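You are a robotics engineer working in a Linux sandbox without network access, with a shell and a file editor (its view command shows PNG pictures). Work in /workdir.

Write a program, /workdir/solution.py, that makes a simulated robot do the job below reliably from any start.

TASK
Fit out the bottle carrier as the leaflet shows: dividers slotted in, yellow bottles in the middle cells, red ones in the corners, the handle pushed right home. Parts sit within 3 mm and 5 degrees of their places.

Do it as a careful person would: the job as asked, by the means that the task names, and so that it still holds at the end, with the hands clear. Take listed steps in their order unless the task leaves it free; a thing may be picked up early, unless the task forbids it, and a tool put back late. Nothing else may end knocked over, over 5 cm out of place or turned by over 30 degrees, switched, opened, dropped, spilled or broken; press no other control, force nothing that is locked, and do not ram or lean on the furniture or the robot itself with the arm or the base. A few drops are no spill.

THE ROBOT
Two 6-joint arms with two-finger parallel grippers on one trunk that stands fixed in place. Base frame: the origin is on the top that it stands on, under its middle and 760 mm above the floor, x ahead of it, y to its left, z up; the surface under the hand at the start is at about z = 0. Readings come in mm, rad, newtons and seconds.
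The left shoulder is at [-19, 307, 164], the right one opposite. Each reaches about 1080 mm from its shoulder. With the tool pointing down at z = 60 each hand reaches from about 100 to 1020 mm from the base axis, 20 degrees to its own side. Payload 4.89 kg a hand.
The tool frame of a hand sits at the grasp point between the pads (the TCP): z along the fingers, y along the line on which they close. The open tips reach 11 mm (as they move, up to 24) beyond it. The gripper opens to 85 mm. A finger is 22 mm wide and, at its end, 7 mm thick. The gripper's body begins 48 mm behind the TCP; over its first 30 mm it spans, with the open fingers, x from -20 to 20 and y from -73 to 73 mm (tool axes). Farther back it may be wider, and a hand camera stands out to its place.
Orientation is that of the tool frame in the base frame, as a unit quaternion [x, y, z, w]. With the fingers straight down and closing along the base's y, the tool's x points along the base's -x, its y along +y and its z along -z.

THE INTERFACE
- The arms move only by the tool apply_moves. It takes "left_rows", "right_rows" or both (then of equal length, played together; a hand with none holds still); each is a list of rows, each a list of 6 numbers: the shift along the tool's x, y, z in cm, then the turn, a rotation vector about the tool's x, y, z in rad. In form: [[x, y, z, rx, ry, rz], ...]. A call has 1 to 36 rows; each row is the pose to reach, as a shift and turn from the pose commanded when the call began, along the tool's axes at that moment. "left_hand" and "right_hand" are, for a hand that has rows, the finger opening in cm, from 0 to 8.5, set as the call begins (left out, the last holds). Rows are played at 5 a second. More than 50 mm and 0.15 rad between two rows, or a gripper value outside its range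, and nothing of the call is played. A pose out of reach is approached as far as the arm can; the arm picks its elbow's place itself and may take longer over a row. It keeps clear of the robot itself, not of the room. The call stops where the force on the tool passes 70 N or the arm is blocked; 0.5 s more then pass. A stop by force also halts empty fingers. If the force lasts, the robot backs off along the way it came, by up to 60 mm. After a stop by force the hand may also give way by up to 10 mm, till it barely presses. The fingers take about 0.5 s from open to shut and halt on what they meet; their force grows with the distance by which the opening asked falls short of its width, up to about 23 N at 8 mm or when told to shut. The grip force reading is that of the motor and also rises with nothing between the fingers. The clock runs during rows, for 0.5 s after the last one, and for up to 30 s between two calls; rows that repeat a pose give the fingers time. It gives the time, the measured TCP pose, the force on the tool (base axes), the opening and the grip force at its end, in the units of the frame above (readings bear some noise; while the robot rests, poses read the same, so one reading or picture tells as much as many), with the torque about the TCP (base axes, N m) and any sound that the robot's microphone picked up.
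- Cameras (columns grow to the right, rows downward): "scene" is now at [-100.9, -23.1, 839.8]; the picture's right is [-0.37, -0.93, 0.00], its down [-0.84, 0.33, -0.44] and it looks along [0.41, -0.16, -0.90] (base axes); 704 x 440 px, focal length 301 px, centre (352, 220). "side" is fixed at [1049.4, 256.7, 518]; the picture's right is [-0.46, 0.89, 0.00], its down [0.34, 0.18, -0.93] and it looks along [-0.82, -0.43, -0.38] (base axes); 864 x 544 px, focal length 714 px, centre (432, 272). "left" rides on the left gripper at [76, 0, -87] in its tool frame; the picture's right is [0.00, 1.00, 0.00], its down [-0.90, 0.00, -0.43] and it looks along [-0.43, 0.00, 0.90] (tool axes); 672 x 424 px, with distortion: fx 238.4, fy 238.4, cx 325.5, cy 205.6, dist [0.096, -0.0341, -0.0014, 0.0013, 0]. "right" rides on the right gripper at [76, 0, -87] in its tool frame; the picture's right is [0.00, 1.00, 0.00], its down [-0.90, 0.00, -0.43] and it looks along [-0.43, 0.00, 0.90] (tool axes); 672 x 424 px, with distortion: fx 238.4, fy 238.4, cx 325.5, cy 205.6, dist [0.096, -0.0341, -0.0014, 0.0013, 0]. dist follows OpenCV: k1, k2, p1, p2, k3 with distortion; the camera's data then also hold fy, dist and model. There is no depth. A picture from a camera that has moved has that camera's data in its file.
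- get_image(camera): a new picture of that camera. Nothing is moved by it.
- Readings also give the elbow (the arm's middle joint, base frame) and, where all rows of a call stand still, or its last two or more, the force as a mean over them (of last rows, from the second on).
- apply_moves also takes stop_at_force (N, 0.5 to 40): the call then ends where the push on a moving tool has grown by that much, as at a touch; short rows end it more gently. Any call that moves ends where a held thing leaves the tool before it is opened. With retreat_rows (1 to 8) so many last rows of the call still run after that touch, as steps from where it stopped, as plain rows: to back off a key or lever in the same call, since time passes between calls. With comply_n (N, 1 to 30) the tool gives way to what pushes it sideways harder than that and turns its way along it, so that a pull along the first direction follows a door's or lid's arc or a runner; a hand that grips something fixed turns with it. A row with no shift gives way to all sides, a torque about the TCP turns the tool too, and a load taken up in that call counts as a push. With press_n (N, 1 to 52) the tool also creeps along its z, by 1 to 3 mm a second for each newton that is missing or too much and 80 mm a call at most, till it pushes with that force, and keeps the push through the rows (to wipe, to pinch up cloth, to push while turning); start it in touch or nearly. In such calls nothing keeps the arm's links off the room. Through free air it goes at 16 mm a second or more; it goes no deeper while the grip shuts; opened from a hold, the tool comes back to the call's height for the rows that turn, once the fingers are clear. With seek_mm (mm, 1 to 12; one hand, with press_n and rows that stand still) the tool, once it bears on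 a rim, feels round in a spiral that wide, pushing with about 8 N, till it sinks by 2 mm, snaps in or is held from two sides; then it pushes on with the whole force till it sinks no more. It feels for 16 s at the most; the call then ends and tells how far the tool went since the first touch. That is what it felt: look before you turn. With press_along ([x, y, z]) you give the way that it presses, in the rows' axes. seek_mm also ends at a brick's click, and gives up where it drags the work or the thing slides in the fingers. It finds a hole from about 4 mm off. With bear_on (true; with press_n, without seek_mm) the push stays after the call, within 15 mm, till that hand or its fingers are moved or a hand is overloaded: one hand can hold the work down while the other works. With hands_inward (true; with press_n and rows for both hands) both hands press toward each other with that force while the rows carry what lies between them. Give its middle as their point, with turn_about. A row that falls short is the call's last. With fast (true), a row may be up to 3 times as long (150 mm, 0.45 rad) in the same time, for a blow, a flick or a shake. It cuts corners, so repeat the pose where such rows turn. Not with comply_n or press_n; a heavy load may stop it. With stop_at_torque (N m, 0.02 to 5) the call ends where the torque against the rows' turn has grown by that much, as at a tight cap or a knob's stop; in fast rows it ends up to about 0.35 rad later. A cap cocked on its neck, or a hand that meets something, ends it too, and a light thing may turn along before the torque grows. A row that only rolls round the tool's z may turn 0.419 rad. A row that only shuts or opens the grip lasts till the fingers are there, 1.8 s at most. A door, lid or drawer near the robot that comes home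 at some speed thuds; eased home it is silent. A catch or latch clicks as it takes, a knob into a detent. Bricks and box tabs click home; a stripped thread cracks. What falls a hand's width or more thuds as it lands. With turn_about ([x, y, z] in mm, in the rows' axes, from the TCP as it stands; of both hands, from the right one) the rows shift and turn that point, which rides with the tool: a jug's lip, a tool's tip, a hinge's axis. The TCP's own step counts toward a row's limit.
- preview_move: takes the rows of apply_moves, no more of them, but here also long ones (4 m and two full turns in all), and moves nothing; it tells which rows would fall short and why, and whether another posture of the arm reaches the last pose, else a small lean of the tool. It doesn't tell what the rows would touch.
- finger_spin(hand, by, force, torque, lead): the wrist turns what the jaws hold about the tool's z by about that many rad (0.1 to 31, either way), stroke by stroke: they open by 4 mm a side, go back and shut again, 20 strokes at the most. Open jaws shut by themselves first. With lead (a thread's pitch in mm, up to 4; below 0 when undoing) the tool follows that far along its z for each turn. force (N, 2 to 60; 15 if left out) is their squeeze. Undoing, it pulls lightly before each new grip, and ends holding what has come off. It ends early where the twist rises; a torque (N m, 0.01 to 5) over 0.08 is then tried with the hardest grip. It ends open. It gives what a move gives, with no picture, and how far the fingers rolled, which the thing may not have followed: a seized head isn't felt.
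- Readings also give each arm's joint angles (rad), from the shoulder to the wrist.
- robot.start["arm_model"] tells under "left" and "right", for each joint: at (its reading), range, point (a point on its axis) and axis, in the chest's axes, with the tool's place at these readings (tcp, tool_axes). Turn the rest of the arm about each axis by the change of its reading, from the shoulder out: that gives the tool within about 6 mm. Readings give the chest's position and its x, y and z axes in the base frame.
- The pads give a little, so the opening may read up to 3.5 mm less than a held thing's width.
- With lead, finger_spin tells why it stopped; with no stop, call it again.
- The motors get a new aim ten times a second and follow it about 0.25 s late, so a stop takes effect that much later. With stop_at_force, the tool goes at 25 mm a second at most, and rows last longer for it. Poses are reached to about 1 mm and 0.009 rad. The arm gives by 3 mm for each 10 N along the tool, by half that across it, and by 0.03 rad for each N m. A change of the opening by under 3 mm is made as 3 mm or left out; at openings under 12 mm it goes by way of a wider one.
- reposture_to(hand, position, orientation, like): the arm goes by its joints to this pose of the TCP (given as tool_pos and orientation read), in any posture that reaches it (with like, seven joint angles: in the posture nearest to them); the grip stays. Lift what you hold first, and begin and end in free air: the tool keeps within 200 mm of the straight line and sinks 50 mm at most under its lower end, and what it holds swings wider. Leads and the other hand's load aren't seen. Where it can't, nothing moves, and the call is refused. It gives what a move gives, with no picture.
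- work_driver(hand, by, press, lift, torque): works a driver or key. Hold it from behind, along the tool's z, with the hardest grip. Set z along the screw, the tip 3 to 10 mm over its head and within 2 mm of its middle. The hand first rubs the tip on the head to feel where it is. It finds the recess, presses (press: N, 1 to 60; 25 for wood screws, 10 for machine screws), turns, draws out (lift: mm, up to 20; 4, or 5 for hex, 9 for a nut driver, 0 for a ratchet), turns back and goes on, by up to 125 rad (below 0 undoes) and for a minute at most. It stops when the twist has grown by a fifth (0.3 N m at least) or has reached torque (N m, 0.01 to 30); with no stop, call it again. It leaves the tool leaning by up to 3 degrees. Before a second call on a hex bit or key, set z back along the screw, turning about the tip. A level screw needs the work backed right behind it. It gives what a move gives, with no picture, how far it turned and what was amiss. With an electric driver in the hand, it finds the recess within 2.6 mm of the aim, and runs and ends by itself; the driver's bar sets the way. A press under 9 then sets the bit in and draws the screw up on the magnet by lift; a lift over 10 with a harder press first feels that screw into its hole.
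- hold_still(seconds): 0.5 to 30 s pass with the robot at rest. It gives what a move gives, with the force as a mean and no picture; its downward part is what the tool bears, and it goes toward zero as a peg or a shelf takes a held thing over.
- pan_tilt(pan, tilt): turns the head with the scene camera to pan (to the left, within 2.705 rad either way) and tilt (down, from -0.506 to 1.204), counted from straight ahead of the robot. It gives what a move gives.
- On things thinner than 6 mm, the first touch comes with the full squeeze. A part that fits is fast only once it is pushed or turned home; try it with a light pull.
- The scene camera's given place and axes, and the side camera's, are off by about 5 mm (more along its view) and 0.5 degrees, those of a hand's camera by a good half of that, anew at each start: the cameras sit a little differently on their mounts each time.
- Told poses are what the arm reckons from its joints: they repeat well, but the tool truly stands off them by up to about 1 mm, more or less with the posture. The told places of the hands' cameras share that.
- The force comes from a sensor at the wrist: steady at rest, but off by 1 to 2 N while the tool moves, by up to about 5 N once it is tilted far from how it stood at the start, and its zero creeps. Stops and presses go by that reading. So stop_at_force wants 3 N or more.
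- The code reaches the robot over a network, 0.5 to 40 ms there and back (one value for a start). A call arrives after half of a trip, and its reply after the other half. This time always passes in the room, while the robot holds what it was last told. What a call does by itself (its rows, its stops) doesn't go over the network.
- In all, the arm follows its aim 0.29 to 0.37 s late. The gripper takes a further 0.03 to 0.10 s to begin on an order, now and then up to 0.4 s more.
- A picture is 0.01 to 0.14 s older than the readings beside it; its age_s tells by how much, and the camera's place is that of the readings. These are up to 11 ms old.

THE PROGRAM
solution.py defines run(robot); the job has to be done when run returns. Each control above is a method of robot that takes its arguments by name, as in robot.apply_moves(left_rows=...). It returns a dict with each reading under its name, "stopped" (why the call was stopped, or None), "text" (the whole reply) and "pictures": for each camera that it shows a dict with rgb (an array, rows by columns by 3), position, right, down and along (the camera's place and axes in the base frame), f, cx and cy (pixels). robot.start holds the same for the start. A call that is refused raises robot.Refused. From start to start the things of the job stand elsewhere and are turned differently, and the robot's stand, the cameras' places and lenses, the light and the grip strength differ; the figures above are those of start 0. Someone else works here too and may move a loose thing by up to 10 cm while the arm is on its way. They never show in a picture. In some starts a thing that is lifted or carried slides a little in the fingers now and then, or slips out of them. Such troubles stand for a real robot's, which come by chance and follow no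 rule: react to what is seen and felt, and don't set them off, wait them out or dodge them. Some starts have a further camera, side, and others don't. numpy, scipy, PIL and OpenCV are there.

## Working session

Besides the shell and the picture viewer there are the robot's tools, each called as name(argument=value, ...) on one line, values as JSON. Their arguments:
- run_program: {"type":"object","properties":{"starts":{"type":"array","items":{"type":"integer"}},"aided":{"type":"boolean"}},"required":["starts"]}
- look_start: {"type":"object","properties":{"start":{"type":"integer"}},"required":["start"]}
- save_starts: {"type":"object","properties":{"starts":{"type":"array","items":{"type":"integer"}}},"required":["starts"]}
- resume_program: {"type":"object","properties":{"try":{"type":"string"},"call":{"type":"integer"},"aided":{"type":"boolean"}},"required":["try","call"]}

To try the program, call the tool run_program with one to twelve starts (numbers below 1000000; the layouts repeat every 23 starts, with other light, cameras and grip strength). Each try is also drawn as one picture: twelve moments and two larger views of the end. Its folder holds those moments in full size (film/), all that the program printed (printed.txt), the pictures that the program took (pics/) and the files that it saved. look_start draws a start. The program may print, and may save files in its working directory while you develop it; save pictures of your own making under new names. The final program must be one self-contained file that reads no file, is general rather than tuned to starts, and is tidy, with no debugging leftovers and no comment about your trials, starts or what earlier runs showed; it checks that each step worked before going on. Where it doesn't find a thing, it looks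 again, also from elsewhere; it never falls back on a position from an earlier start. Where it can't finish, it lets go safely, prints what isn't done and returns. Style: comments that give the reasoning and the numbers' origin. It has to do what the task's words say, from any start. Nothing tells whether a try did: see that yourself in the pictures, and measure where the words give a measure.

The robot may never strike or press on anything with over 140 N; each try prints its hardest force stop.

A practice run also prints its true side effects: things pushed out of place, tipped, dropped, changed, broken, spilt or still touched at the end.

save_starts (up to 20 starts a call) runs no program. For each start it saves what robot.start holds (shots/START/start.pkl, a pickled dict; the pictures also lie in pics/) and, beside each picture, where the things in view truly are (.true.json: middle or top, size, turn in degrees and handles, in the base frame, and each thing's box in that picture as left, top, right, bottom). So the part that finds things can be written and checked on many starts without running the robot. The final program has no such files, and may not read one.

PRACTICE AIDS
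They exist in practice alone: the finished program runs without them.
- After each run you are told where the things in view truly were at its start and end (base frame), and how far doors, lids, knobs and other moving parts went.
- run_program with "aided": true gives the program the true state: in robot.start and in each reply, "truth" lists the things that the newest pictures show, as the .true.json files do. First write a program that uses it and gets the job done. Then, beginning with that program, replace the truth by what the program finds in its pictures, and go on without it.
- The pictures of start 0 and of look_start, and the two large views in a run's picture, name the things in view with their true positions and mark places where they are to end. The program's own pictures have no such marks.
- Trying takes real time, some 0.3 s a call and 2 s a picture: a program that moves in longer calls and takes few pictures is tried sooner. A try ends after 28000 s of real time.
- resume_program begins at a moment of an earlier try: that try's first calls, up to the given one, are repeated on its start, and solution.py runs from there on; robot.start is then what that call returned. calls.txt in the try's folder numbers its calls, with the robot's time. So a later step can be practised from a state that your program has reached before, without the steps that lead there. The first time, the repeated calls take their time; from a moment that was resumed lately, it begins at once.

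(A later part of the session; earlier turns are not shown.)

```bash
cd /workdir && cat src/e_vision.py src/f_finding.py
```

```text
# ------------------------------------------------------------------ pictures


def nudge(step):
    """The pose of a small step: a shift in mm and a turn in degrees about x, y and z."""
    return pose(step[:3], rotation(np.radians(step[3:])))


CLEAR_EDGE = 0.04       # a change of 4 % a pixel is about three times what wood grain and noise give
BEARINGS = 12


def edge_votes(rgb):
    """For each of twelve bearings, how clearly (0 to 1) an edge runs that way at each pixel."""
    gx, gy = cv2.Sobel(rgb, -1, 1, 0, scale=1 / 8), cv2.Sobel(rgb, -1, 0, 1, scale=1 / 8)
    xx, xy, yy = (gx * gx).sum(2), (gx * gy).sum(2), (gy * gy).sum(2)
    # Relative to the local brightness, so that shade matters little; 40 keeps the grain of dark places down.
    power = (xx + yy) / (np.linalg.norm(cv2.blur(rgb, (7, 7)), axis=2) + 40) ** 2
    clear, doubled = power / (power + (2 * CLEAR_EDGE) ** 2), np.arctan2(-2 * xy, yy - xx)
    return np.array([clear * np.exp(6 * (np.cos(doubled - np.float32(2 * np.pi * k / BEARINGS)) - 1)) for k in range(BEARINGS)])


def soften(votes, blur):
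    """Blurred, so that a coarse search does not step over an edge, and less their surroundings, so that clutter earns nothing."""
    return np.array([cv2.GaussianBlur(layer, (0, 0), blur) - cv2.blur(layer, (21, 21)) for layer in votes])


def bearing_index(directions):
    return np.rint(np.arctan2(directions[..., 1], directions[..., 0]) * BEARINGS / np.pi).astype(int) % BEARINGS


class View:
    """One picture, with the camera's pose and the balls of the robot that may stand in its way."""

    def __init__(self, picture, correction, blockers):
        self.rgb = cv2.GaussianBlur(picture["rgb"].astype(np.float32), (0, 0), 0.6)
        axes = Rotation.from_matrix(np.array([picture["right"], picture["down"], picture["along"]]).T).as_matrix()
        self.told = pose(picture["position"], axes)
        self.pose = self.told @ correction
        self.focal = np.array([picture["f"], picture.get("fy", picture["f"])])
        self.centre = np.array([picture["cx"], picture["cy"]])
        self.distortion = picture.get("dist", np.zeros(5))
        self.blockers = blockers

    @cached_property
    def votes(self):
        """Edge votes for a coarse and for a fine search."""
        votes = edge_votes(self.rgb)
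        return soften(votes, 2.0), soften(votes, 0.7)

    def pixels(self, points, camera=None):
        camera = self.pose if camera is None else camera
        local = (points - camera[:3, 3]) @ camera[:3, :3]
        x, y = (local[..., k] / np.maximum(local[..., 2], 1e-3) for k in (0, 1))
        k1, k2, p1, p2, k3 = self.distortion
        r2 = np.minimum(x * x + y * y, 2.6)     # beyond the picture's corners the polynomial would fold back
        stretch = 1 + r2 * (k1 + r2 * (k2 + r2 * k3))
        x, y = np.clip(x, -9, 9), np.clip(y, -9, 9)
        bent = np.stack([x * stretch + 2 * p1 * x * y + p2 * (r2 + 2 * x * x), y * stretch + p1 * (r2 + 2 * y * y) + 2 * p2 * x * y], -1)
        return bent * self.focal + self.centre

    def framed(self, pixels, margin=3):
        return np.all((pixels > margin) & (pixels < np.array(self.rgb.shape[1::-1]) - 1 - margin), axis=-1)

    def sees(self, points, things):
        """Which points are in the picture and hidden neither by the robot nor by one of the things."""
        seen = self.framed(self.pixels(points))
        eye = self.pose[:3, 3]
        rays, balls = points[seen] - eye, self.blockers[:, :3] - eye
        reach = np.linalg.norm(rays, axis=1)[:, None]
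        along = rays @ balls.T / reach
        blocked = (along > 0) & (along < reach) & ((balls ** 2).sum(1) - along ** 2 < self.blockers[:, 3] ** 2)
        seen[seen] = ~blocked.any(1)
        for thing in things:
            back = inverse(thing.pose)
            for solid in OPAQUE[thing.kind]:
                # Shrunk a little, so that a body does not hide its own edges.
                seen[seen] = ~solid.hides(place(back, eye), place(back, points[seen]), -0.3)
        return seen

    def sample(self, pixels, image=None):
        image = self.rgb if image is None else image
        flat = pixels.reshape(len(pixels), -1, 2).astype(np.float32)
        return cv2.remap(image, flat, None, cv2.INTER_LINEAR, borderMode=cv2.BORDER_REPLICATE).reshape(*pixels.shape[:-1], *image.shape[2:])


# ------------------------------------------------------------------ outlines


def strokes(lines, spacing):
    """Points along straight lines, short of their ends, and the lines' directions there."""
    points, directions = [], []
    for a, b in np.array(lines, float):
        count = max(1, int(np.linalg.norm(b - a) / spacing))
        points.append(a + np.outer((np.arange(count) + 0.5) / count, b - a))
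        directions.append(np.tile(unit(b - a), (count, 1)))
    return np.vstack(points), np.vstack(directions)


def chain(corners):
    return list(zip(corners, corners[1:]))


def carrier_outline():
    # The boards' edges are bevelled, so the inner ones show 0.9 and 0.4 mm outside the inner faces.
    end_inner, half_inner = END_INNER + 0.9, HALF_INNER + 0.4
    lines = []
    for s in (-1, 1):
        lines += [((-END_INNER, s * v, WALL_TOP), (END_INNER, s * v, WALL_TOP)) for v in (half_inner, HALF_OUTER)]
        lines += chain([(-END_OUTER, s * HALF_OUTER, 0), (END_OUTER, s * HALF_OUTER, 0)])
        lines += chain([(s * END_OUTER, -HALF_OUTER, 0), (s * END_OUTER, HALF_OUTER, 0)])
        for u, shape in ((end_inner, END_SHAPE[1:4]), (END_OUTER, END_SHAPE[:4])):
            lines.append(((s * u, -14, END_TOP), (s * u, 14, END_TOP)))
            for t in (-1, 1):
                lines += chain([(s * u, t * v, z) for v, z in shape])
    return strokes(lines, 4.0)


def sheet_outline(kind, eye):
    height = SHEET_SIZE[kind][1]
    slot = (height - SLOT_DEPTH, height - CHAMFER) if kind == "long" else (CHAMFER, SLOT_DEPTH)
    along, across = [], []
    for leaf in leaves(kind):
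        along += [(leaf[0], leaf[1]), (leaf[4], leaf[5])]
        for foot, brow in ((leaf[3], leaf[4]), (leaf[6], leaf[5])):     # the two chamfers at the leaf's top
            at_slot = abs(foot[0]) < 50
            along.append([(foot[0], z) for z in (slot if at_slot else (CHAMFER, height - CHAMFER))])
            beyond = np.sign(foot[0] - brow[0]) * (eye[0] - foot[0])
            if at_slot and kind == "short":     # the web above its slot leaves a dark groove beside each leaf
                across += [brow, (foot[0], height)]
            elif beyond < height - eye[2]:      # the chamfer faces away from the eye
                across.append(brow)
            else:
                across += [foot, brow] if at_slot and beyond > 0 else [foot]
    # Seen edge-on, as in the hand, only the short edges across its top tell where a divider is along its length
    # and how it is pitched. The long ones are then thinned out, or their slight bias would outvote these.
    lengthwise = strokes([[(x, s * SHEET / 2, z) for x, z in line] for line in along for s in (-1, 1)], 25 if abs(eye[1]) < 8 else 4)
    crosswise = strokes([((x, -1.8, z), (x, 1.8, z)) for x, z in across], 0.6 if abs(eye[1]) < 8 else 1.2)
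    return np.vstack([lengthwise[0], crosswise[0]]), np.vstack([lengthwise[1], crosswise[1]])


def turned_outline(shape, eye):
    """The silhouette of a turned shape with flat ends, and the rim of its top."""
    out, bearing = np.hypot(*eye[:2]), np.arctan2(eye[1], eye[0])
    rings = np.array([(0, shape[0][1]), *shape, (0, shape[-1][1])], float)
    rise = np.diff(rings, axis=0)
    # A point of a band faces the eye where swing * cos(its angle from the eye's bearing) + level > 0.
    swing, level = rise[:, 1] * out, -rise[:, 1] * rings[:-1, 0] - rise[:, 0] * (eye[2] - rings[:-1, 1])
    lines = []
    for k, (radius, z) in enumerate(shape):
        angles = np.linspace(-np.pi, np.pi, int(2 * radius) + 1)
        facing = np.cos((angles[1:] + angles[:-1]) / 2)[:, None] * swing[k:k + 2] + level[k:k + 2] > 0
        arcs = chain([(radius * np.cos(bearing + a), radius * np.sin(bearing + a), z) for a in angles])
        lines += [arc for arc, (below, above) in zip(arcs, facing) if below != above or (above and k == len(shape) - 1)]
        if k and abs(level[k]) < swing[k]:
            for a in bearing + np.arccos(-level[k] / swing[k]) * np.array([-1, 1]):
                lines.append([(r * np.cos(a), r * np.sin(a), height) for r, height in shape[k - 1:k + 1]])
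    return lines


CARRIER_OUTLINE = carrier_outline()


def outline(kind, eye):
    """Points on the edges that a thing may show to an eye (in its own frame), and the edges' directions."""
    if kind == "carrier":
        return CARRIER_OUTLINE
    if kind in SHEET_SIZE:
        return sheet_outline(kind, eye)
    return strokes([line for shape in TURNED[kind] for line in turned_outline(shape, eye)], 4.0)


class Edges:
    """The edges of a thing as one view should show them."""

    def __init__(self, view, thing, others):
        points, directions = outline(thing.kind, place(inverse(thing.pose), view.pose[:3, 3]))
        world = place(thing.pose, points)
        at = view.pixels(world)
        run = view.pixels(place(thing.pose, points + directions)) - at
        # An edge that points at the camera has no direction in the picture.
        keep = np.linalg.norm(run, axis=1) * np.linalg.norm(world - view.pose[:3, 3], axis=1) > 0.25 * view.focal[0]
        keep[keep] = view.sees(world[keep], [thing, *others])
        self.view, self.points, self.at, self.along = view, points[keep], at[keep], unit(run[keep])
        self.across = self.along[:, ::-1] * (1, -1)

    def shifts(self, where, camera=None):
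        """How far each edge point moves across its edge when thing and camera are at these poses."""
        return ((self.view.pixels(place(where, self.points), camera) - self.at) * self.across).sum(1)

    def votes(self, poses, fine):
        """For each of many poses of the thing, the sum of the picture's votes along its edges."""
        table = self.view.votes[fine]
        pixels = self.view.pixels(self.points @ poses[:, :3, :3].transpose(0, 2, 1) + poses[:, None, :3, 3])
        columns, rows = np.moveaxis(np.rint(pixels).astype(int), -1, 0)
        return table[bearing_index(self.along), np.clip(rows, 0, table.shape[1] - 1), np.clip(columns, 0, table.shape[2] - 1)].sum(1)

    def nearest(self, spread):
        """For each point the offset of the clearest edge within about spread pixels, and that edge's weight from 0 to 1."""
        if not len(self.at):
            return np.zeros((2, 0))
        steps = np.arange(-5.5, 5.6, 0.5)
        grid = (self.at[:, None, None] + steps[:, None, None] * self.across[:, None, None]
                + np.array([-1.5, 0, 1.5])[:, None] * self.along[:, None, None])
        colours = self.view.sample(grid).mean(2)
        sharp = np.linalg.norm(colours[:, 2:] - colours[:, :-2], axis=2) / (np.linalg.norm(colours, axis=2).mean(1, keepdims=True) + 40)
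        before, peak, after, offsets = sharp[:, :-2], sharp[:, 1:-1], sharp[:, 2:], steps[2:-2]
        weight = np.where((peak > before) & (peak >= after), peak ** 2 / (peak ** 2 + CLEAR_EDGE ** 2), 0)
        best = (weight * np.exp(-0.5 * (offsets / spread) ** 2)).argmax(1)
        a, b, c, w = (values[np.arange(len(best)), best] for values in (before, peak, after, weight))
        return offsets[best] + 0.25 * (a - c) / np.minimum(a - 2 * b + c, -1e-9) * (w > 0), w


def slopes(function, count):
    """The derivatives of a function of so many numbers, at zero."""
    zero = function(np.zeros(count))
    return np.array([(function(0.05 * step) - zero) / 0.05 for step in np.eye(count)]).T


def robust_step(slope, offsets, weights, prior, scale):
    """The least-squares step that explains the offsets, with outliers set aside. prior = (value so far, spread)."""
    step = np.zeros(slope.shape[1])
    for narrow in (3, 2, 1.4, 1, 1):
        w = weights / (1 + ((offsets - slope @ step) / (narrow * scale)) ** 2) ** 2
        normal = slope.T @ (w[:, None] * slope) + np.diag(prior[1] ** -2.0)
        step = np.linalg.solve(normal, slope.T @ (w * offsets) - prior[0] / prior[1] ** 2)
    return step, normal


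class Fit:
    """A thing's pose after fitting its outline to pictures. Of the count outline points in view, the share support lies on edges."""

    def __init__(self, views, thing, others, ranges, pivot=None, search=True):
        """ranges: how far the thing may be off along and about each axis of the pivot frame (its own if None)."""
        self.views, self.thing, self.others = views, thing, [other for other in others if other is not thing]
        self.free, self.pivot = np.flatnonzero(ranges), thing.pose if pivot is None else pivot
        ranges = np.array(ranges, float)[self.free]
        # In pixels. A bottle shows the edge of its glass against a light ground, and that of its filling against a dark one.
        on_edge = 1.2 if thing.kind == "bottle" else 0.8
        self.pose, self.support, self.count, self.numbers = thing.pose, 0.0, 0, np.zeros(len(ranges))
        for spread in [None] * search + [2.5, 1.5, 1.2]:
            edges = [Edges(view, Thing(thing.kind, self.pose), self.others) for view in views]
            slope = slopes(lambda step: np.concatenate([e.shifts(self.moved(self.numbers + step)[0]) for e in edges]), len(ranges))
            self.count = len(slope)
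            if self.count < 12:
                self.support = 0.0
                return
            if spread is None:
                step = self.search(edges, slope, ranges)
            else:
                offsets, weights = np.hstack([e.nearest(spread) for e in edges])
                step, normal = robust_step(slope, offsets, weights, (self.numbers, ranges / 3), 0.8)
                self.support = float(np.mean(weights * (np.abs(offsets - slope @ step) < on_edge)))
            self.numbers = self.numbers + step
            self.pose = self.moved(self.numbers)[0]
        self.spread = np.sqrt(np.diag(np.linalg.inv(normal)))

    def moved(self, numbers):
        """The thing's pose for each row of numbers."""
        steps = np.zeros((len(np.atleast_2d(numbers)), 6))
        steps[:, self.free] = numbers
        poses = np.tile(np.eye(4), (len(steps), 1, 1))
        poses[:, :3, :3], poses[:, :3, 3] = Rotation.from_rotvec(steps[:, 3:], degrees=True).as_matrix(), steps[:, :3]
        return self.pivot @ poses @ (inverse(self.pivot) @ self.thing.pose)

    def search(self, edges, slope, ranges):
        """Of all steps within the ranges, the one that lays most of the outline on edges. Coarse to fine."""
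        pixel = 1 / np.maximum(np.percentile(np.abs(slope), 90, axis=0), 1e-3)     # what shifts the outline by a pixel
        centres, extent = np.zeros((1, len(ranges))), ranges
        for fine, stride in enumerate((2.5, 1.0)):
            counts = np.maximum(2 * extent / (stride * pixel), 1)
            while counts.prod() * len(centres) > 4000:
                counts = np.maximum(0.9 * counts, 1)
            counts = np.rint(counts).astype(int) | 1
            axes = [(np.arange(n) - n // 2) * 2 * r / n for n, r in zip(counts, extent)]
            steps = (centres[:, None] + np.stack(np.meshgrid(*axes), -1).reshape(-1, len(ranges))).reshape(-1, len(ranges))
            poses = self.moved(steps)
            centres = steps[np.argsort(-sum(e.votes(poses, fine) for e in edges))[:10]]
            extent = np.minimum(extent, 1.5 * extent / counts)
        return centres[0]


def calibrate(views, carrier, others):
    """The correction of a camera's told mount, and the carrier's pose, from views of the carrier from several sides."""
    # Each view is first fitted by itself, as the mount's error puts the carrier elsewhere in each.
    edges, others = [], [other for other in others if other is not carrier]
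    for view in views:
        fit = Fit([view], carrier, others, (15, 15, 0, 0, 0, 5))
        fit = Fit([view], Thing("carrier", fit.pose), others, (9, 9, 16, 0, 0, 1.5))
        fit = Fit([view], Thing("carrier", fit.pose), others, (4, 4, 7, 0.8, 0.8, 1.5), search=False)
        if fit.support > 0.5:
            edges.append(Edges(view, Thing("carrier", fit.pose), others))
    if len(edges) < 2:
        return None
    # A mount is off by about 3 mm, more along the view, and 0.3 degrees; the tool stands off its told place by up to 1 mm.
    spreads = np.r_[3, 3, 6, 0.4, 0.4, 0.4, 20, 20, 5, [0.25] * 3 * len(edges)]
    numbers = np.zeros(len(spreads))

    def shifts(n):
        where = carrier.pose @ nudge([n[6], n[7], 0, 0, 0, n[8]])
        return np.concatenate([e.shifts(where, pose(off) @ e.view.told @ nudge(n[:6])) for e, off in zip(edges, n[9:].reshape(-1, 3))])

    offsets, weights = np.hstack([e.nearest(1.2) for e in edges])
    for scale in (8, 1.5, 0.7):
        slope = slopes(lambda step: shifts(numbers + step), len(numbers))
        numbers += robust_step(slope, offsets - shifts(numbers), weights / 4, (numbers, spreads), scale)[0]
    return nudge(numbers[:6]), carrier.pose @ nudge([numbers[6], numbers[7], 0, 0, 0, numbers[8]])
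# ------------------------------------------------------------------ finding things on the table

GRID = 2.0
REACH_X, REACH_Y = np.arange(70, 560, GRID), np.arange(-690, 500, GRID)     # the table, as far as both arms work on it
ON_SIDE = turn(Y, 90)       # lays a turned part down, its z along x


def tints(rgb):
    """How far (0 to 1) each colour is that of the light wood, of a bottle's cap or filling, or of the green knob."""
    r, g, b = np.moveaxis(rgb, -1, 0)
    warmth, hue = (r - b) / (r + 10), (g - b) / np.maximum(r - b, 1)     # hue: 0 for red, 0.55 for the wood, 0.7 for yellow

    def above(value, limit, width):
        return np.clip((value - limit) / width + 0.5, 0, 1)

    warm = above(warmth, 0.25, 0.15)
    return {"wood": warm * above(hue, 0.38, 0.15) * above(0.8, hue, 0.1),
            "red": warm * above(0.25, hue, 0.15),
            "yellow": warm * above(hue, 0.5, 0.15) * above(0.9, hue, 0.1),
            "green": above((g - np.maximum(r, b)) / (g + 10), 0.12, 0.15)}


def shows_colour(view, part, where):
    """Whether a picture has the colour of a bottle's cap or the handle's knob where it would be at this pose."""
    heights, colour, least = ((160, 164), part.colour, 0.85) if part.kind == "bottle" else ((230, 234, 238), "green", 0.5)
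    pixels = view.pixels(place(where, [(x, y, z) for x in (-6, 6) for y in (-6, 6) for z in heights]))
    return np.mean(view.framed(pixels) * tints(view.sample(pixels))[colour]) > least


def strip(start, end, half, y=0.0):
    return chain([(start, y - half), (end, y - half), (end, y + half), (start, y + half), (start, y - half)])


class Pattern:
    """What a resting thing shows from above, in a level plane at some height over its origin: edges, and coloured spots."""

    def __init__(self, kind, height, lines, spots, colours, repeat, attitude=np.eye(4)):
        self.kind, self.height, self.spots, self.colours, self.attitude = kind, height, np.array(spots, float), colours, attitude
        self.points, self.directions = strokes(lines, 8.0)
        self.yaws = np.arange(0, repeat, 3.0)       # after repeat degrees it looks the same


def sheet_pattern(kind):
    length, height = SHEET_SIZE[kind]
    ends = [((x, -SHEET / 2), (x, SHEET / 2)) for x in (-length / 2, length / 2)]
    return Pattern(kind, height, strip(-length / 2, length / 2, SHEET / 2) + 2 * ends,
                   [(x * length, 0) for x in (-0.45, -0.3, -0.1, 0.1, 0.3, 0.45)], ["wood"], 180)


def fallen_sheet_pattern(kind):
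    """Only the slots tell its foot from its top, so they count three times."""
    length, height = SHEET_SIZE[kind]
    slot = (height - SLOT_DEPTH, height) if kind == "long" else (0, SLOT_DEPTH)
    slots = [[(x + s * SLOT_WIDTH / 2, z) for z in slot] for x in SLOTS[kind] for s in (-1, 1)]
    return Pattern(kind, SHEET / 2, strip(-length / 2, length / 2, height / 2, height / 2) + 3 * slots,
                   [(x * length, z * height) for x in (-0.42, -0.1, 0.1, 0.42) for z in (0.1, 0.5, 0.9)], ["wood"], 360, turn(X, -90))


def handle_pattern(slope):
    """Its knob is higher than its tip by the slope, as it is on a flat top."""
    return Pattern("handle", 2 * slope, strip(0, ROD_LENGTH, ROD_RADIUS) + strip(ROD_LENGTH, HANDLE_LENGTH, KNOB_RADIUS),
                   [(x, y) for x in (229, 236) for y in (-5, 5)], ["green"], 360, turn(Y, -slope) @ ON_SIDE)


WALL_MIDDLE = (HALF_INNER + HALF_OUTER) / 2
PATTERNS = {
    "carrier": Pattern("carrier", WALL_TOP, [line for s in (-1, 1) for line in strip(-END_OUTER, END_OUTER, 4, s * WALL_MIDDLE)],
                       [(u, v) for u in (-98, -50, 0, 50, 98) for v in (-WALL_MIDDLE, WALL_MIDDLE)], ["wood"], 180),
    "long": sheet_pattern("long"),
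    "short": sheet_pattern("short"),
    "fallen long": fallen_sheet_pattern("long"),
    "fallen short": fallen_sheet_pattern("short"),
    "handle": handle_pattern(0),
    "fallen handle": handle_pattern(np.degrees((KNOB_RADIUS - ROD_RADIUS) / ROD_LENGTH)),
    "bottle": Pattern("bottle", BOTTLE_HEIGHT, chain([CAP_RADIUS * np.array([np.cos(a), np.sin(a)]) for a in np.linspace(0, 2 * np.pi, 25)]),
                      [(0, 0), (9, 0), (0, 9), (-9, 0), (0, -9)], ["red", "yellow"], 1),
    "fallen bottle": Pattern("bottle", 0, strip(0, 90, BOTTLE_RADIUS)[::2] + 3 * strip(CAP_FOOT, BOTTLE_HEIGHT, CAP_RADIUS),
                             [(8, 0), (75, 0), (95, 0), (157, -8), (157, 0), (157, 8)], ["red", "yellow"], 360, ON_SIDE),
}


def plan(views, z, things):
    """The views laid onto a level plane and averaged: edge votes and tints. Only what lies in the plane agrees in all."""
    points = np.stack([*np.meshgrid(REACH_X, REACH_Y), np.full((len(REACH_Y), len(REACH_X)), z)], -1)
    total, count = 0, 0
    for view in views:
        seen = view.sees(points[2::5, 2::5].reshape(-1, 3), things).reshape(points[2::5, 2::5].shape[:2])
        seen = cv2.resize(seen.astype(np.float32), points.shape[1::-1])
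        rgb = view.sample(view.pixels(points))
        colours = tints(rgb)
        total, count = total + seen * np.array([*soften(edge_votes(rgb), 1.0), *colours.values()]), count + seen
    mean = total / (count + 0.3)
    return mean[:BEARINGS], dict(zip(colours, mean[BEARINGS:]))


def candidates(views, pattern, base, things):
    """The likeliest places for a pattern whose origin is at the height base, the best first."""
    votes, colours = plan(views, base + pattern.height, things)
    rim = int(HANDLE_LENGTH / GRID) + 5
    layers = np.pad(np.array([*votes, *(colours[name] for name in pattern.colours)]), ((0, 0), (rim, rim), (rim, rim)))
    shape = votes.shape[1:]

    def mean(indices, points):
        total = np.zeros(shape, np.float32)
        for index, (x, y) in zip(indices, np.rint(points / GRID).astype(int) + rim):
            total += layers[index, y:y + shape[0], x:x + shape[1]]
        return total / len(points)

    scores = []
    for yaw in pattern.yaws:
        R = turn(Z, yaw)[:2, :2].T
        scores += [mean(bearing_index(pattern.directions @ R), pattern.points @ R) * mean([BEARINGS + k] * len(pattern.spots), pattern.spots @ R)
                   for k in range(len(pattern.colours))]
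    best, which = np.max(scores, 0), np.argmax(scores, 0)
    rows, columns = np.nonzero((best == cv2.dilate(best, np.ones((13, 13), np.uint8))) & (best > 0.01))
    for row, column in sorted(zip(rows, columns), key=lambda at: -best[at]):
        yaw, colour = divmod(which[row, column], len(pattern.colours))
        where = shift(REACH_X[column], REACH_Y[row], base) @ turn(Z, pattern.yaws[yaw]) @ pattern.attitude
        yield best[row, column], Thing(pattern.kind, where, pattern.colours[colour] if pattern.kind == "bottle" else None)


def middle(thing):
    corners = np.vstack([solid.corners for solid in SOLIDS[thing.kind]])
    return place(thing.pose, (corners.min(0) + corners.max(0)) / 2)


def overlaps(thing, others):
    """Whether a thing would be inside the carrier or run through one of the others."""
    if thing.kind == "carrier":
        return False
    balls = place_balls(thing.pose, PART_BALLS[thing.kind])
    inside = [np.all(np.abs(place(inverse(other.pose), balls[:, :3])[:, :2]) < (END_OUTER, HALF_OUTER), axis=1).any()
              for other in others if other.kind == "carrier"]
    return any(inside) or clearance(balls, others) < -4


def upright(thing):
    return angle_between(thing.pose[:3, 2], Z) < 10


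def likelier(known, other, margin):
    """Of two fits the first, which is nearer to what was known before, unless the other one is clearly better."""
    return other if other and other.support > known.support + margin else known


def refit(views, thing, others, slack, search=True):
    """Fit a resting thing that may have been shifted by up to slack mm and turned a little."""
    vertical = np.arange(3) == np.argmax(np.abs(thing.pose[2, :3]))     # which of its own axes
    turnable = np.array([1, 1, thing.kind not in TURNED])

    def fit(height, tilt):
        ranges = np.r_[np.where(vertical, height, slack), np.where(vertical, 2 + slack / 3, tilt) * turnable]
        return Fit(views, thing, others, ranges, pose(middle(thing), thing.pose[:3, :3]), search)

    # One that lies on its side may be propped on a clip or on a board's edge.
    lying = not vertical[2] if thing.kind in TURNED else vertical[1]
    return likelier(fit(1.5, 0), lying and search and fit(10, 12), 0.1)
```

```bash
cd /workdir && cat src/g_scene.py; cat dev/build.py dev/tail.py dev/resume.py dev/x_go.py dev/x_drop.py dev/brief.sh dev/t_fall.py
```

```text
# ------------------------------------------------------------------ knowing where everything is

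STOCK = {("long", None): 1, ("short", None): 2, ("bottle", "yellow"): 2, ("bottle", "red"): 4, ("handle", None): 1}
# The patterns to look for, and the heights at which their origins may rest: on a board, or on the table beside it.
RESTS = [("bottle", BOARD_TOP), ("handle", CRADLE), ("long", BOARD_TOP), ("short", BOARD_TOP),
         ("bottle", 0.0), ("long", 0.0), ("short", 0.0),
         *(("fallen " + kind, base + half) for base in (0, BOARD_TOP)
           for kind, half in (("bottle", BOTTLE_RADIUS), ("handle", ROD_RADIUS), ("long", SHEET / 2), ("short", SHEET / 2)))]
# The share of its outline that has to lie on edges for a thing to count as seen. It is about 0.75 where the thing is,
# and 0.25 to 0.4 by chance.
PROOF = {"carrier": 0.45, "long": 0.5, "short": 0.5, "handle": 0.45, "bottle": 0.46}


class Mishap(Exception):
    """A step went wrong, and has to be begun again."""


def in_view(fit):
    """Whether enough of a thing's outline is in the picture to judge it by: 100 mm of a part's, 400 mm of the carrier's."""
    return fit.count >= (100 if fit.thing.kind == "carrier" else 25)


def seen(fit):
    return in_view(fit) and fit.support >= PROOF[fit.thing.kind]


def plain(fit):
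    """Shifted along its length, a thing still lays much of its outline on edges; so only a wide pass is beyond doubt."""
    return in_view(fit) and fit.support >= PROOF[fit.thing.kind] + 0.12


class Scene:
    """The cameras, and what they have shown so far."""

    def __init__(self, body):
        self.body, self.things = body, body.things
        self.things.append(Thing("fixtures", np.eye(4)))
        self.mounts = {camera: np.eye(4) for camera in (*HANDS, "scene")}   # corrections of the cameras' told places
        self.carrier = None
        self.seats = {}         # the parts that are in the carrier, with their poses in its frame

    def look(self, camera):
        picture = self.body.robot.get_image(camera=camera)["pictures"][camera]
        for hand, load in self.body.load.items():
            if load:
                load[0].pose = self.body.tool(hand) @ inverse(load[1])
        balls = np.vstack([self.body.balls(hand) for hand in HANDS])
        housing = np.linalg.norm(balls[:, :3] - picture["position"], axis=1) < balls[:, 3] + 30
        return View(picture, self.mounts[camera], balls[~housing])

    def look_from(self, hand, poses):
        """Pictures from those of the tool poses that the hand can get to."""
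        return [self.look(hand) for T in poses if not self.body.travel(hand, T)]

    def loose(self):
        held = [load[0] for load in self.body.load.values() if load]
        return [thing for thing in self.things if (thing.kind, thing.colour) in STOCK and thing not in self.seats and thing not in held]

    def missing(self, kind, colour):
        return STOCK[kind, colour] - sum((thing.kind, thing.colour) == (kind, colour) for thing in self.things)

    def move_carrier(self, where):
        # Its x points to the robot's right, the end at which the leaflet shows the handle going in.
        self.carrier.pose = where @ turn(Z, 180 * (where[1, 0] > 0))
        for part, seat in self.seats.items():
            part.pose = self.carrier.pose @ seat

    def discover(self, views, name, base, others, accept=lambda thing: True):
        """The best fit of a pattern in the views that does not overlap one of the others, or None."""
        best, most = None, 0
        pattern = PATTERNS[name]
        hopefuls = ((score, thing) for score, thing in candidates(views, pattern, base, others) if accept(thing) and not overlaps(thing, others))
        for score, thing in islice(hopefuls, 5):
            fit = refit(views, thing, others, 8)
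            if len(views) > 1:      # the cameras disagree by a few mm, so each view has its own say on whether it is there
                singles = [refit([view], Thing(thing.kind, fit.pose), others, 4, search=False) for view in views]
                fit.support = np.average([some.support for some in singles], weights=[some.count + 1e-6 for some in singles])
            if seen(fit) and score * fit.support > most:
                best, most = fit, score * fit.support
                if plain(fit):
                    break
        return best

    def gather(self, views):
        """Add the parts that are still missing, as far as the views show them."""
        for name, base in RESTS:
            kind = PATTERNS[name].kind
            while any(self.missing(*sort) > 0 for sort in STOCK if sort[0] == kind):
                fit = self.discover(views, name, base, self.things, lambda thing: self.missing(thing.kind, thing.colour) > 0)
                if not fit:
                    break
                self.things.append(Thing(kind, fit.pose, fit.thing.colour))

    def look_down(self):
        """The head's picture of the table, with both arms out of its way."""
        for hand in HANDS:      # straight up first, as it may not yet be known what stands round them
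            if self.body.aim[hand][2, 3] < 415:
                self.body.go(hand, raised(self.body.aim[hand], 420))
        for hand in ("right", "left"):
            self.body.park(hand)
        self.body.now = self.body.robot.pan_tilt(pan=0.0, tilt=1.15)
        return self.look("scene")

    def lookouts(self, hand, wide):
        """Tool poses from which a hand's camera looks straight down (a lean of 25) on its own side of the carrier."""
        y = self.carrier.pose[1, 3] if self.carrier else 0
        spots = [(480, 0), (480, 200), (300, 330), (480, 400)] if wide else [(380, 180), (360, 300)]
        return [hand_down((x, y + SIDE[hand] * out, 340), 0, 25) for x, out in spots]

    def find_carrier(self, views):
        fit = self.discover(views, "carrier", 0.0, self.things[:1])
        if fit and not self.carrier:
            self.carrier = Thing("carrier", fit.pose)
            self.things.append(self.carrier)
        if fit:
            self.move_carrier(fit.pose)
        return bool(fit)

    def calibrate(self, hand):
        """Turning the hand over the carrier tells the camera's true mount from the carrier's true place."""
        views = []
        for yaws in ((0, 90, -90), (45, -45)):
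            views += self.look_from(hand, [hand_down(self.carrier.pose[:3, 3] + 290 * Z, SIDE[hand] * yaw, 10) for yaw in yaws])
            result = calibrate(views, self.carrier, self.things)
            if result:
                self.mounts[hand] = result[0]
                self.move_carrier(result[1])
                for view in views:
                    view.pose = view.told @ result[0]
                return views
            self.find_carrier(views[-1:])
        raise Stuck(f"the {hand} camera did not show the carrier clearly")

    def survey(self, first=False):
        """Find the carrier and all loose parts afresh: with the head, then with the hands, from more places if need be."""
        head = self.look_down()
        if not self.carrier or not seen(refit([head], self.carrier, self.things, 15)):
            if not self.find_carrier([head]) and not self.find_carrier(self.look_from("left", self.lookouts("left", True))):
                raise Stuck("the carrier was not found")
        views = []
        for hand in ("right", "left"):
            views += self.calibrate(hand) if first else []
            views += self.look_from(hand, self.lookouts(hand, False))
        # The head's camera is about 10 mm off at the table; the carrier, which the hands have measured, sets it right.
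        fit = refit([head], self.carrier, self.things, 15)
        if seen(fit):
            head.pose = self.carrier.pose @ inverse(fit.pose) @ head.pose
        for hand in (None, "left", "right"):
            views += self.look_from(hand, self.lookouts(hand, True)) if hand else [head]
            for thing in self.loose():
                self.things.remove(thing)
            self.gather(views)
            if not any(self.missing(*sort) for sort in STOCK):
                break

    def follow(self, view, thing):
        """Check a resting thing against a picture, and find it again if it has been moved. Tells if it was seen."""
        fit = likelier(refit([view], thing, self.things, 1.5, search=False), refit([view], thing, self.things, 8), 0.06)
        if in_view(fit) and not plain(fit):
            others = [other for other in self.things if other is not thing and not (thing is self.carrier and other in self.seats)]
            rests = [("carrier", 0.0)] if thing is self.carrier else [rest for rest in RESTS if PATTERNS[rest[0]].kind == thing.kind]

            def near(new):      # someone may move a thing by 100 mm
                return new.colour == thing.colour and np.linalg.norm(middle(new) - middle(thing)) < 150

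            for name, base in rests:
                fit = likelier(fit, self.discover([view], name, base, others, near), 0.12)
        if seen(fit) and thing is self.carrier:
            self.move_carrier(fit.pose)
        elif seen(fit):
            thing.pose = fit.pose
        return seen(fit)

    def review(self, hand, part):
        """Look at a part that is about to be taken, and at what stands round it. Tells if the part was seen."""
        view = self.look(hand)
        for thing in [self.carrier, *self.loose()]:
            if thing is not part and np.linalg.norm((middle(thing) - middle(part))[:2]) < 200:
                self.follow(view, thing)
        return self.follow(view, part)
import glob,sys
s='\n\n'.join(open(f).read().rstrip('\n')+'\n' for f in sorted(glob.glob('/workdir/src/[a-z]_*.py')))
for extra in sys.argv[1:]: s+='\n\n'+open(f'/workdir/dev/{extra}.py').read()
open('/workdir/solution.py','w').write(s); compile(s,'solution.py','exec'); print(len(s.split('\n')),'lines')
# ---- development logging only
import pickle as _pk, sys as _sys, time as _tm, traceback as _tb
_L=open('log.txt','w'); _S={'n':0,'truth':None}
def _log(*a): print(*a,file=_L,flush=True)
def _r(v,n=1): return np.round(np.asarray(v,float),n).tolist()
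def _stack():
    f=_sys._getframe(2); out=[]
    while f and f.f_code.co_name!='run':
        n=f.f_code.co_name
        if n not in('play','follow','go','move','<listcomp>','_look','step','put_in','wrapped','look_from') or (n=='follow' and 'view' in f.f_locals): out.append(n)
        f=f.f_back
    return '<'.join(out[:3])
class _Logged:
    def __init__(s,robot): s.r=robot; s.start=robot.start; s.Refused=robot.Refused
    def __getattr__(s,k): return getattr(s.r,k)
    def apply_moves(s,**a):
        n=s.r.apply_moves(**a); h='left' if 'left_rows' in a else 'right'
        extra=[l for l in n['text'].split('\n') if not l.startswith(('left_','right_','chest','head','t:','left joints','right joints','truth'))]
        ex=' '.join(extra).replace('the force on the tool changed by as much as was asked; the commanded pose now lies on the row\'s line, as far along as the tool got','TOUCH')
        _log(f"  {h[0]} t{n['t']} n{len(a[h+'_rows'])} f{a.get('stop_at_force','')} p{n[h+'_tool_pos']} F{n[h+'_force']} M{n[h+'_torque']} w{n[h+'_width']} {_stack()}",ex[:200])
        return n
    def get_image(s,camera):
        r=s.r.get_image(camera=camera); _S['pic']=dict(r['pictures'][camera]); _S['truth']=r.get('truth'); return r
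_NAMES={'long':'long divider','short':'short divider','handle':'carrier handle','carrier':'bottle carrier'}
def _err(th):
    ts=[t for t in _S['truth'] or [] if t['name']==(_NAMES.get(th.kind) or f'small {th.colour} bottle')]
    if not ts: return ''
    t=min(ts,key=lambda t:np.linalg.norm(middle(th)-t['centre']))
    out=f"ERR{_r(middle(th)-t['centre'])} tilt {t['tilt']}/{angle_between(th.pose[:3,2],Z):.1f}"
    if th.kind in('carrier','long','short'): out+=f" dyaw {(heading(th.pose[:3,0])-t['yaw']+90)%180-90:.1f}"
    return out
_look0=Scene.look
def _look(self,camera):
    v=_look0(self,camera); p=_S['pic']; _S['n']+=1; b=self.body; tag=_stack(); al=self.things+[l[0] for l in b.load.values() if l and l[0] not in self.things]
    p.update(truth=_S['truth'],camera=camera,mount=self.mounts[camera],now={k:x for k,x in b.now.items() if k not in('pictures','truth','arm_model')},
             things=[(t.kind,t.pose,t.colour,t in self.seats) for t in al],load={h:(al.index(l[0]),l[1]) for h,l in b.load.items() if l})
    nm=f"{_S['n']:03d}_{tag.split('<')[0]}"; _pk.dump(p,open(nm+'.pkl','wb')); _log('PIC',nm,camera,tag,'cpu %.0f'%_tm.process_time()); return v
Scene.look=_look
_fit0=Fit.__init__
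def _fit(self,views,thing,*a,**k):
    _fit0(self,views,thing,*a,**k); tag=_stack()
    if 'discover' not in tag and 'calibrate' not in tag:
        _log(f"      fit {thing.kind} s{self.support:.2f} n{self.count} {_r(self.numbers)} sd{_r(getattr(self,'spread',0),2)} {_err(Thing(thing.kind,self.pose,thing.colour))} {tag.split('<')[0]}")
Fit.__init__=_fit
def _wrap(owner,nm,after):
    f=getattr(owner,nm) if owner else globals()[nm]
    def wrapped(*a,**k):
        r=f(*a,**k); after(r,*a,**k); return r
    setattr(owner,nm,wrapped) if owner else globals().__setitem__(nm,wrapped)
def _after_survey(r,self,**k):
    for t in self.things[1:]: _log('   KNOWN',t.kind,t.colour,_r(middle(t)),'seated' if t in self.seats else '')
_wrap(Scene,'survey',_after_survey)
_wrap(Scene,'discover',lambda r,self,views,nm,*a,**k:_log('      discover',nm,len(views),r and (round(r.support,2),r.count,_r(middle(Thing(r.thing.kind,r.pose))))))
_wrap(None,'choose',lambda r,body,hands,part,*a,**k:_log('CHOSE',part.kind,_r(middle(part),0),round(r[0],1),r[1] and (r[1].hand,_r(r[1].hold[:3,3],0),'lean',_r(angle_between((part.pose@r[1].hold)[:3,2],-Z),0)),'cpu %.0f'%_tm.process_time()))
_wrap(Job,'settle',lambda r,self,*a:_log('SETTLED',r))
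_wrap(Job,'press',lambda r,self,*a:_log('PRESSED',r))
_step0=Job.step
def _step(self,steps):
    a=steps[0]; _log('=== STEP',a[:2],_r(a[2][:3,3])); return _step0(self,steps)
Job.step=_step
_print=print
def print(*a,**k):
    _print(*a,**k)
    if 'file' not in k: _log('>>>',*a)
_run=run
def run(robot):
    try: _run(_Logged(robot))
    except Exception: print(_tb.format_exc())
"""python resume.py RUN PIC script : builds solution.py = src + tail + state of that picture + dev/script.py (defines trial(job))."""
import sys,glob,pickle,base64,subprocess,numpy as np
run,pic,script=sys.argv[1],int(sys.argv[2]),sys.argv[3]
P=[pickle.load(open(f,'rb')) for f in sorted(glob.glob(f'/workdir/runs/{run}/[0-9]*.pkl'))[:pic]]
p=P[-1]; mounts={q['camera']:q['mount'].tolist() for q in P}
n=int(run.split('start')[1]); st=pickle.load(open(f'/workdir/shots/{n%23}/start.pkl','rb'))
state=dict(mounts=mounts,things=[(k,T.tolist(),c,s) for k,T,c,s in p['things']],load={h:(i,G.tolist()) for h,(i,G) in p['load'].items()},now=p['now'],arm_model=st['arm_model'])
state['now']={k:v for k,v in state['now'].items() if k!='text'}
open('/workdir/dev/state.py','w').write(f'''_STATE={state!r}
def _run(robot):
    robot.start={{**_STATE['now'],'arm_model':_STATE['arm_model']}}
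    job=Job(robot); s=job.scene; s.things.clear()
    for k,T,c,seated in _STATE['things']:
        t=Thing(k.replace('mast','fixtures'),np.array(T),c); s.things.append(t)
        if k=='carrier': s.carrier=t
        if seated: s.seats[t]=inverse(s.carrier.pose)@t.pose
    s.mounts.update({{k:np.array(v) for k,v in _STATE['mounts'].items()}})
    for h,(i,G) in _STATE['load'].items(): job.body.load[h]=(s.things[i],np.array(G)); job.origin=s.things[i].pose
    trial(job)
''')
subprocess.run(['python','/workdir/dev/build.py','tail','state',script])
calls=[l.split() for l in open(f'/workdir/runs/{run}/calls.txt') if 'get_image' in l]; print('try',run,'call',calls[pic-1][0])
def trial(job):
    job.scene.survey()
    left=[s for s in STEPS if not any(close(s[2],q,(5,190)) and p.kind==s[0] for p,q in job.scene.seats.items())]
    print('step done',job.step(left))
def show(job,tag):
    r=job.body.robot.hold_still(seconds=2); job.scene.look('scene')
    print(tag,[(t['name'].split()[1][0]+t['name'].split()[-1][0],[round(c) for c in t['centre']],t['tilt']) for t in _S['truth'] if t['name'].startswith(('small','bottle carrier','long','short','carrier h')) and 'leaf' not in t['name']],r['text'].count('thud'))
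def drop(job,hand,T):
    job.carry(hand,aloft('bottle',T)); job.move(hand,T,step=25); part=job.body.load[hand][0]
    job.release(hand,85); job.rise(hand); job.body.things.remove(part); job.body.park(hand); job.body.now=job.body.robot.pan_tilt(pan=0.,tilt=1.15)
def trial(job):
    C=job.scene.carrier.pose; hand='right'
    for k,at in enumerate(DROPS):
        if k:
            part,plan=job.pick('bottle','red',STEPS[5][2]); job.take(part,plan,HOLDS['bottle']); hand=plan.hand
        T=job.held_pose(hand); T=pose(place(C,at) if len(at)==3 else (*job.origin[:2,3],at[0]),T[:3,:3])
        drop(job,hand,T); show(job,at)
DROPS=[(0,72,110),(63,56,110),(-63,12,110)]
#!/bin/bash
# brief.sh RUN FROM TO : compact log
sed -n "${2:-1},${3:-\$}p" /workdir/runs/$1/log.txt | grep -v "KNOWN\|<survey\|discover.*np.float\|^PIC.*survey" | sed -e 's/ sd\[[^]]*\]//' -e 's/<_step//' -e 's/ M\[[^]]*\]//' -e 's/ cpu [0-9]*//' -e 's/stopped in row/row/' -e 's/ (left hand)//' -e 's/ (right hand)//' -e 's/      fit/   f/' -e 's/, /,/g' | cut -c1-${W:-170}
from fakerun import *
rng=np.random.default_rng(int(sys.argv[1]))
for k in range(int(sys.argv[2])):
    n=int(rng.choice([0,8,12,3])); f=Fake(n); job=Job(f); job.scene.survey(first=True); b=job.body; C=job.scene.carrier.pose
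    kind=['long','short'][int(rng.random()<.65)]
    if kind=='short':
        t=[t for t in b.things if t.kind=='long'][0]; t.pose=C@STEPS[0][2]; job.scene.seats[t]=STEPS[0][2]
        t=[t for t in b.things if t.kind=='short'][0]; t.pose=C@STEPS[1][2]; job.scene.seats[t]=STEPS[1][2]
    part=[t for t in job.scene.loose() if t.kind==kind][0]
    while True:
        x,y=rng.uniform(330,440),C[1,3]+rng.uniform(-70,110); yaw=(0 if kind=='short' else 90)+rng.normal()*20+180*rng.integers(2)
        part.pose=pose((x,y,3+14*(y>C[1,3]+150)))@turn(Z,yaw)@turn(X,-90)@shift(0,0,-SHEET_SIZE[kind][1]/2)
        if clearance(place_balls(part.pose,PART_BALLS[kind]),[t for t in b.things if t is not part])>5: break
    LOG.clear(); t=time.time(); t0=f.t
    try: job.put_in(kind,None,STEPS[0 if kind=='long' else 2][2]); r='ok'
    except (Mishap,Stuck) as e: r=str(e)
    print(n,kind,round(x),round(y-C[1,3]),round(yaw),*LOG,r,'cpu',round(time.time()-t),'t',round(f.t-t0),flush=True)
```

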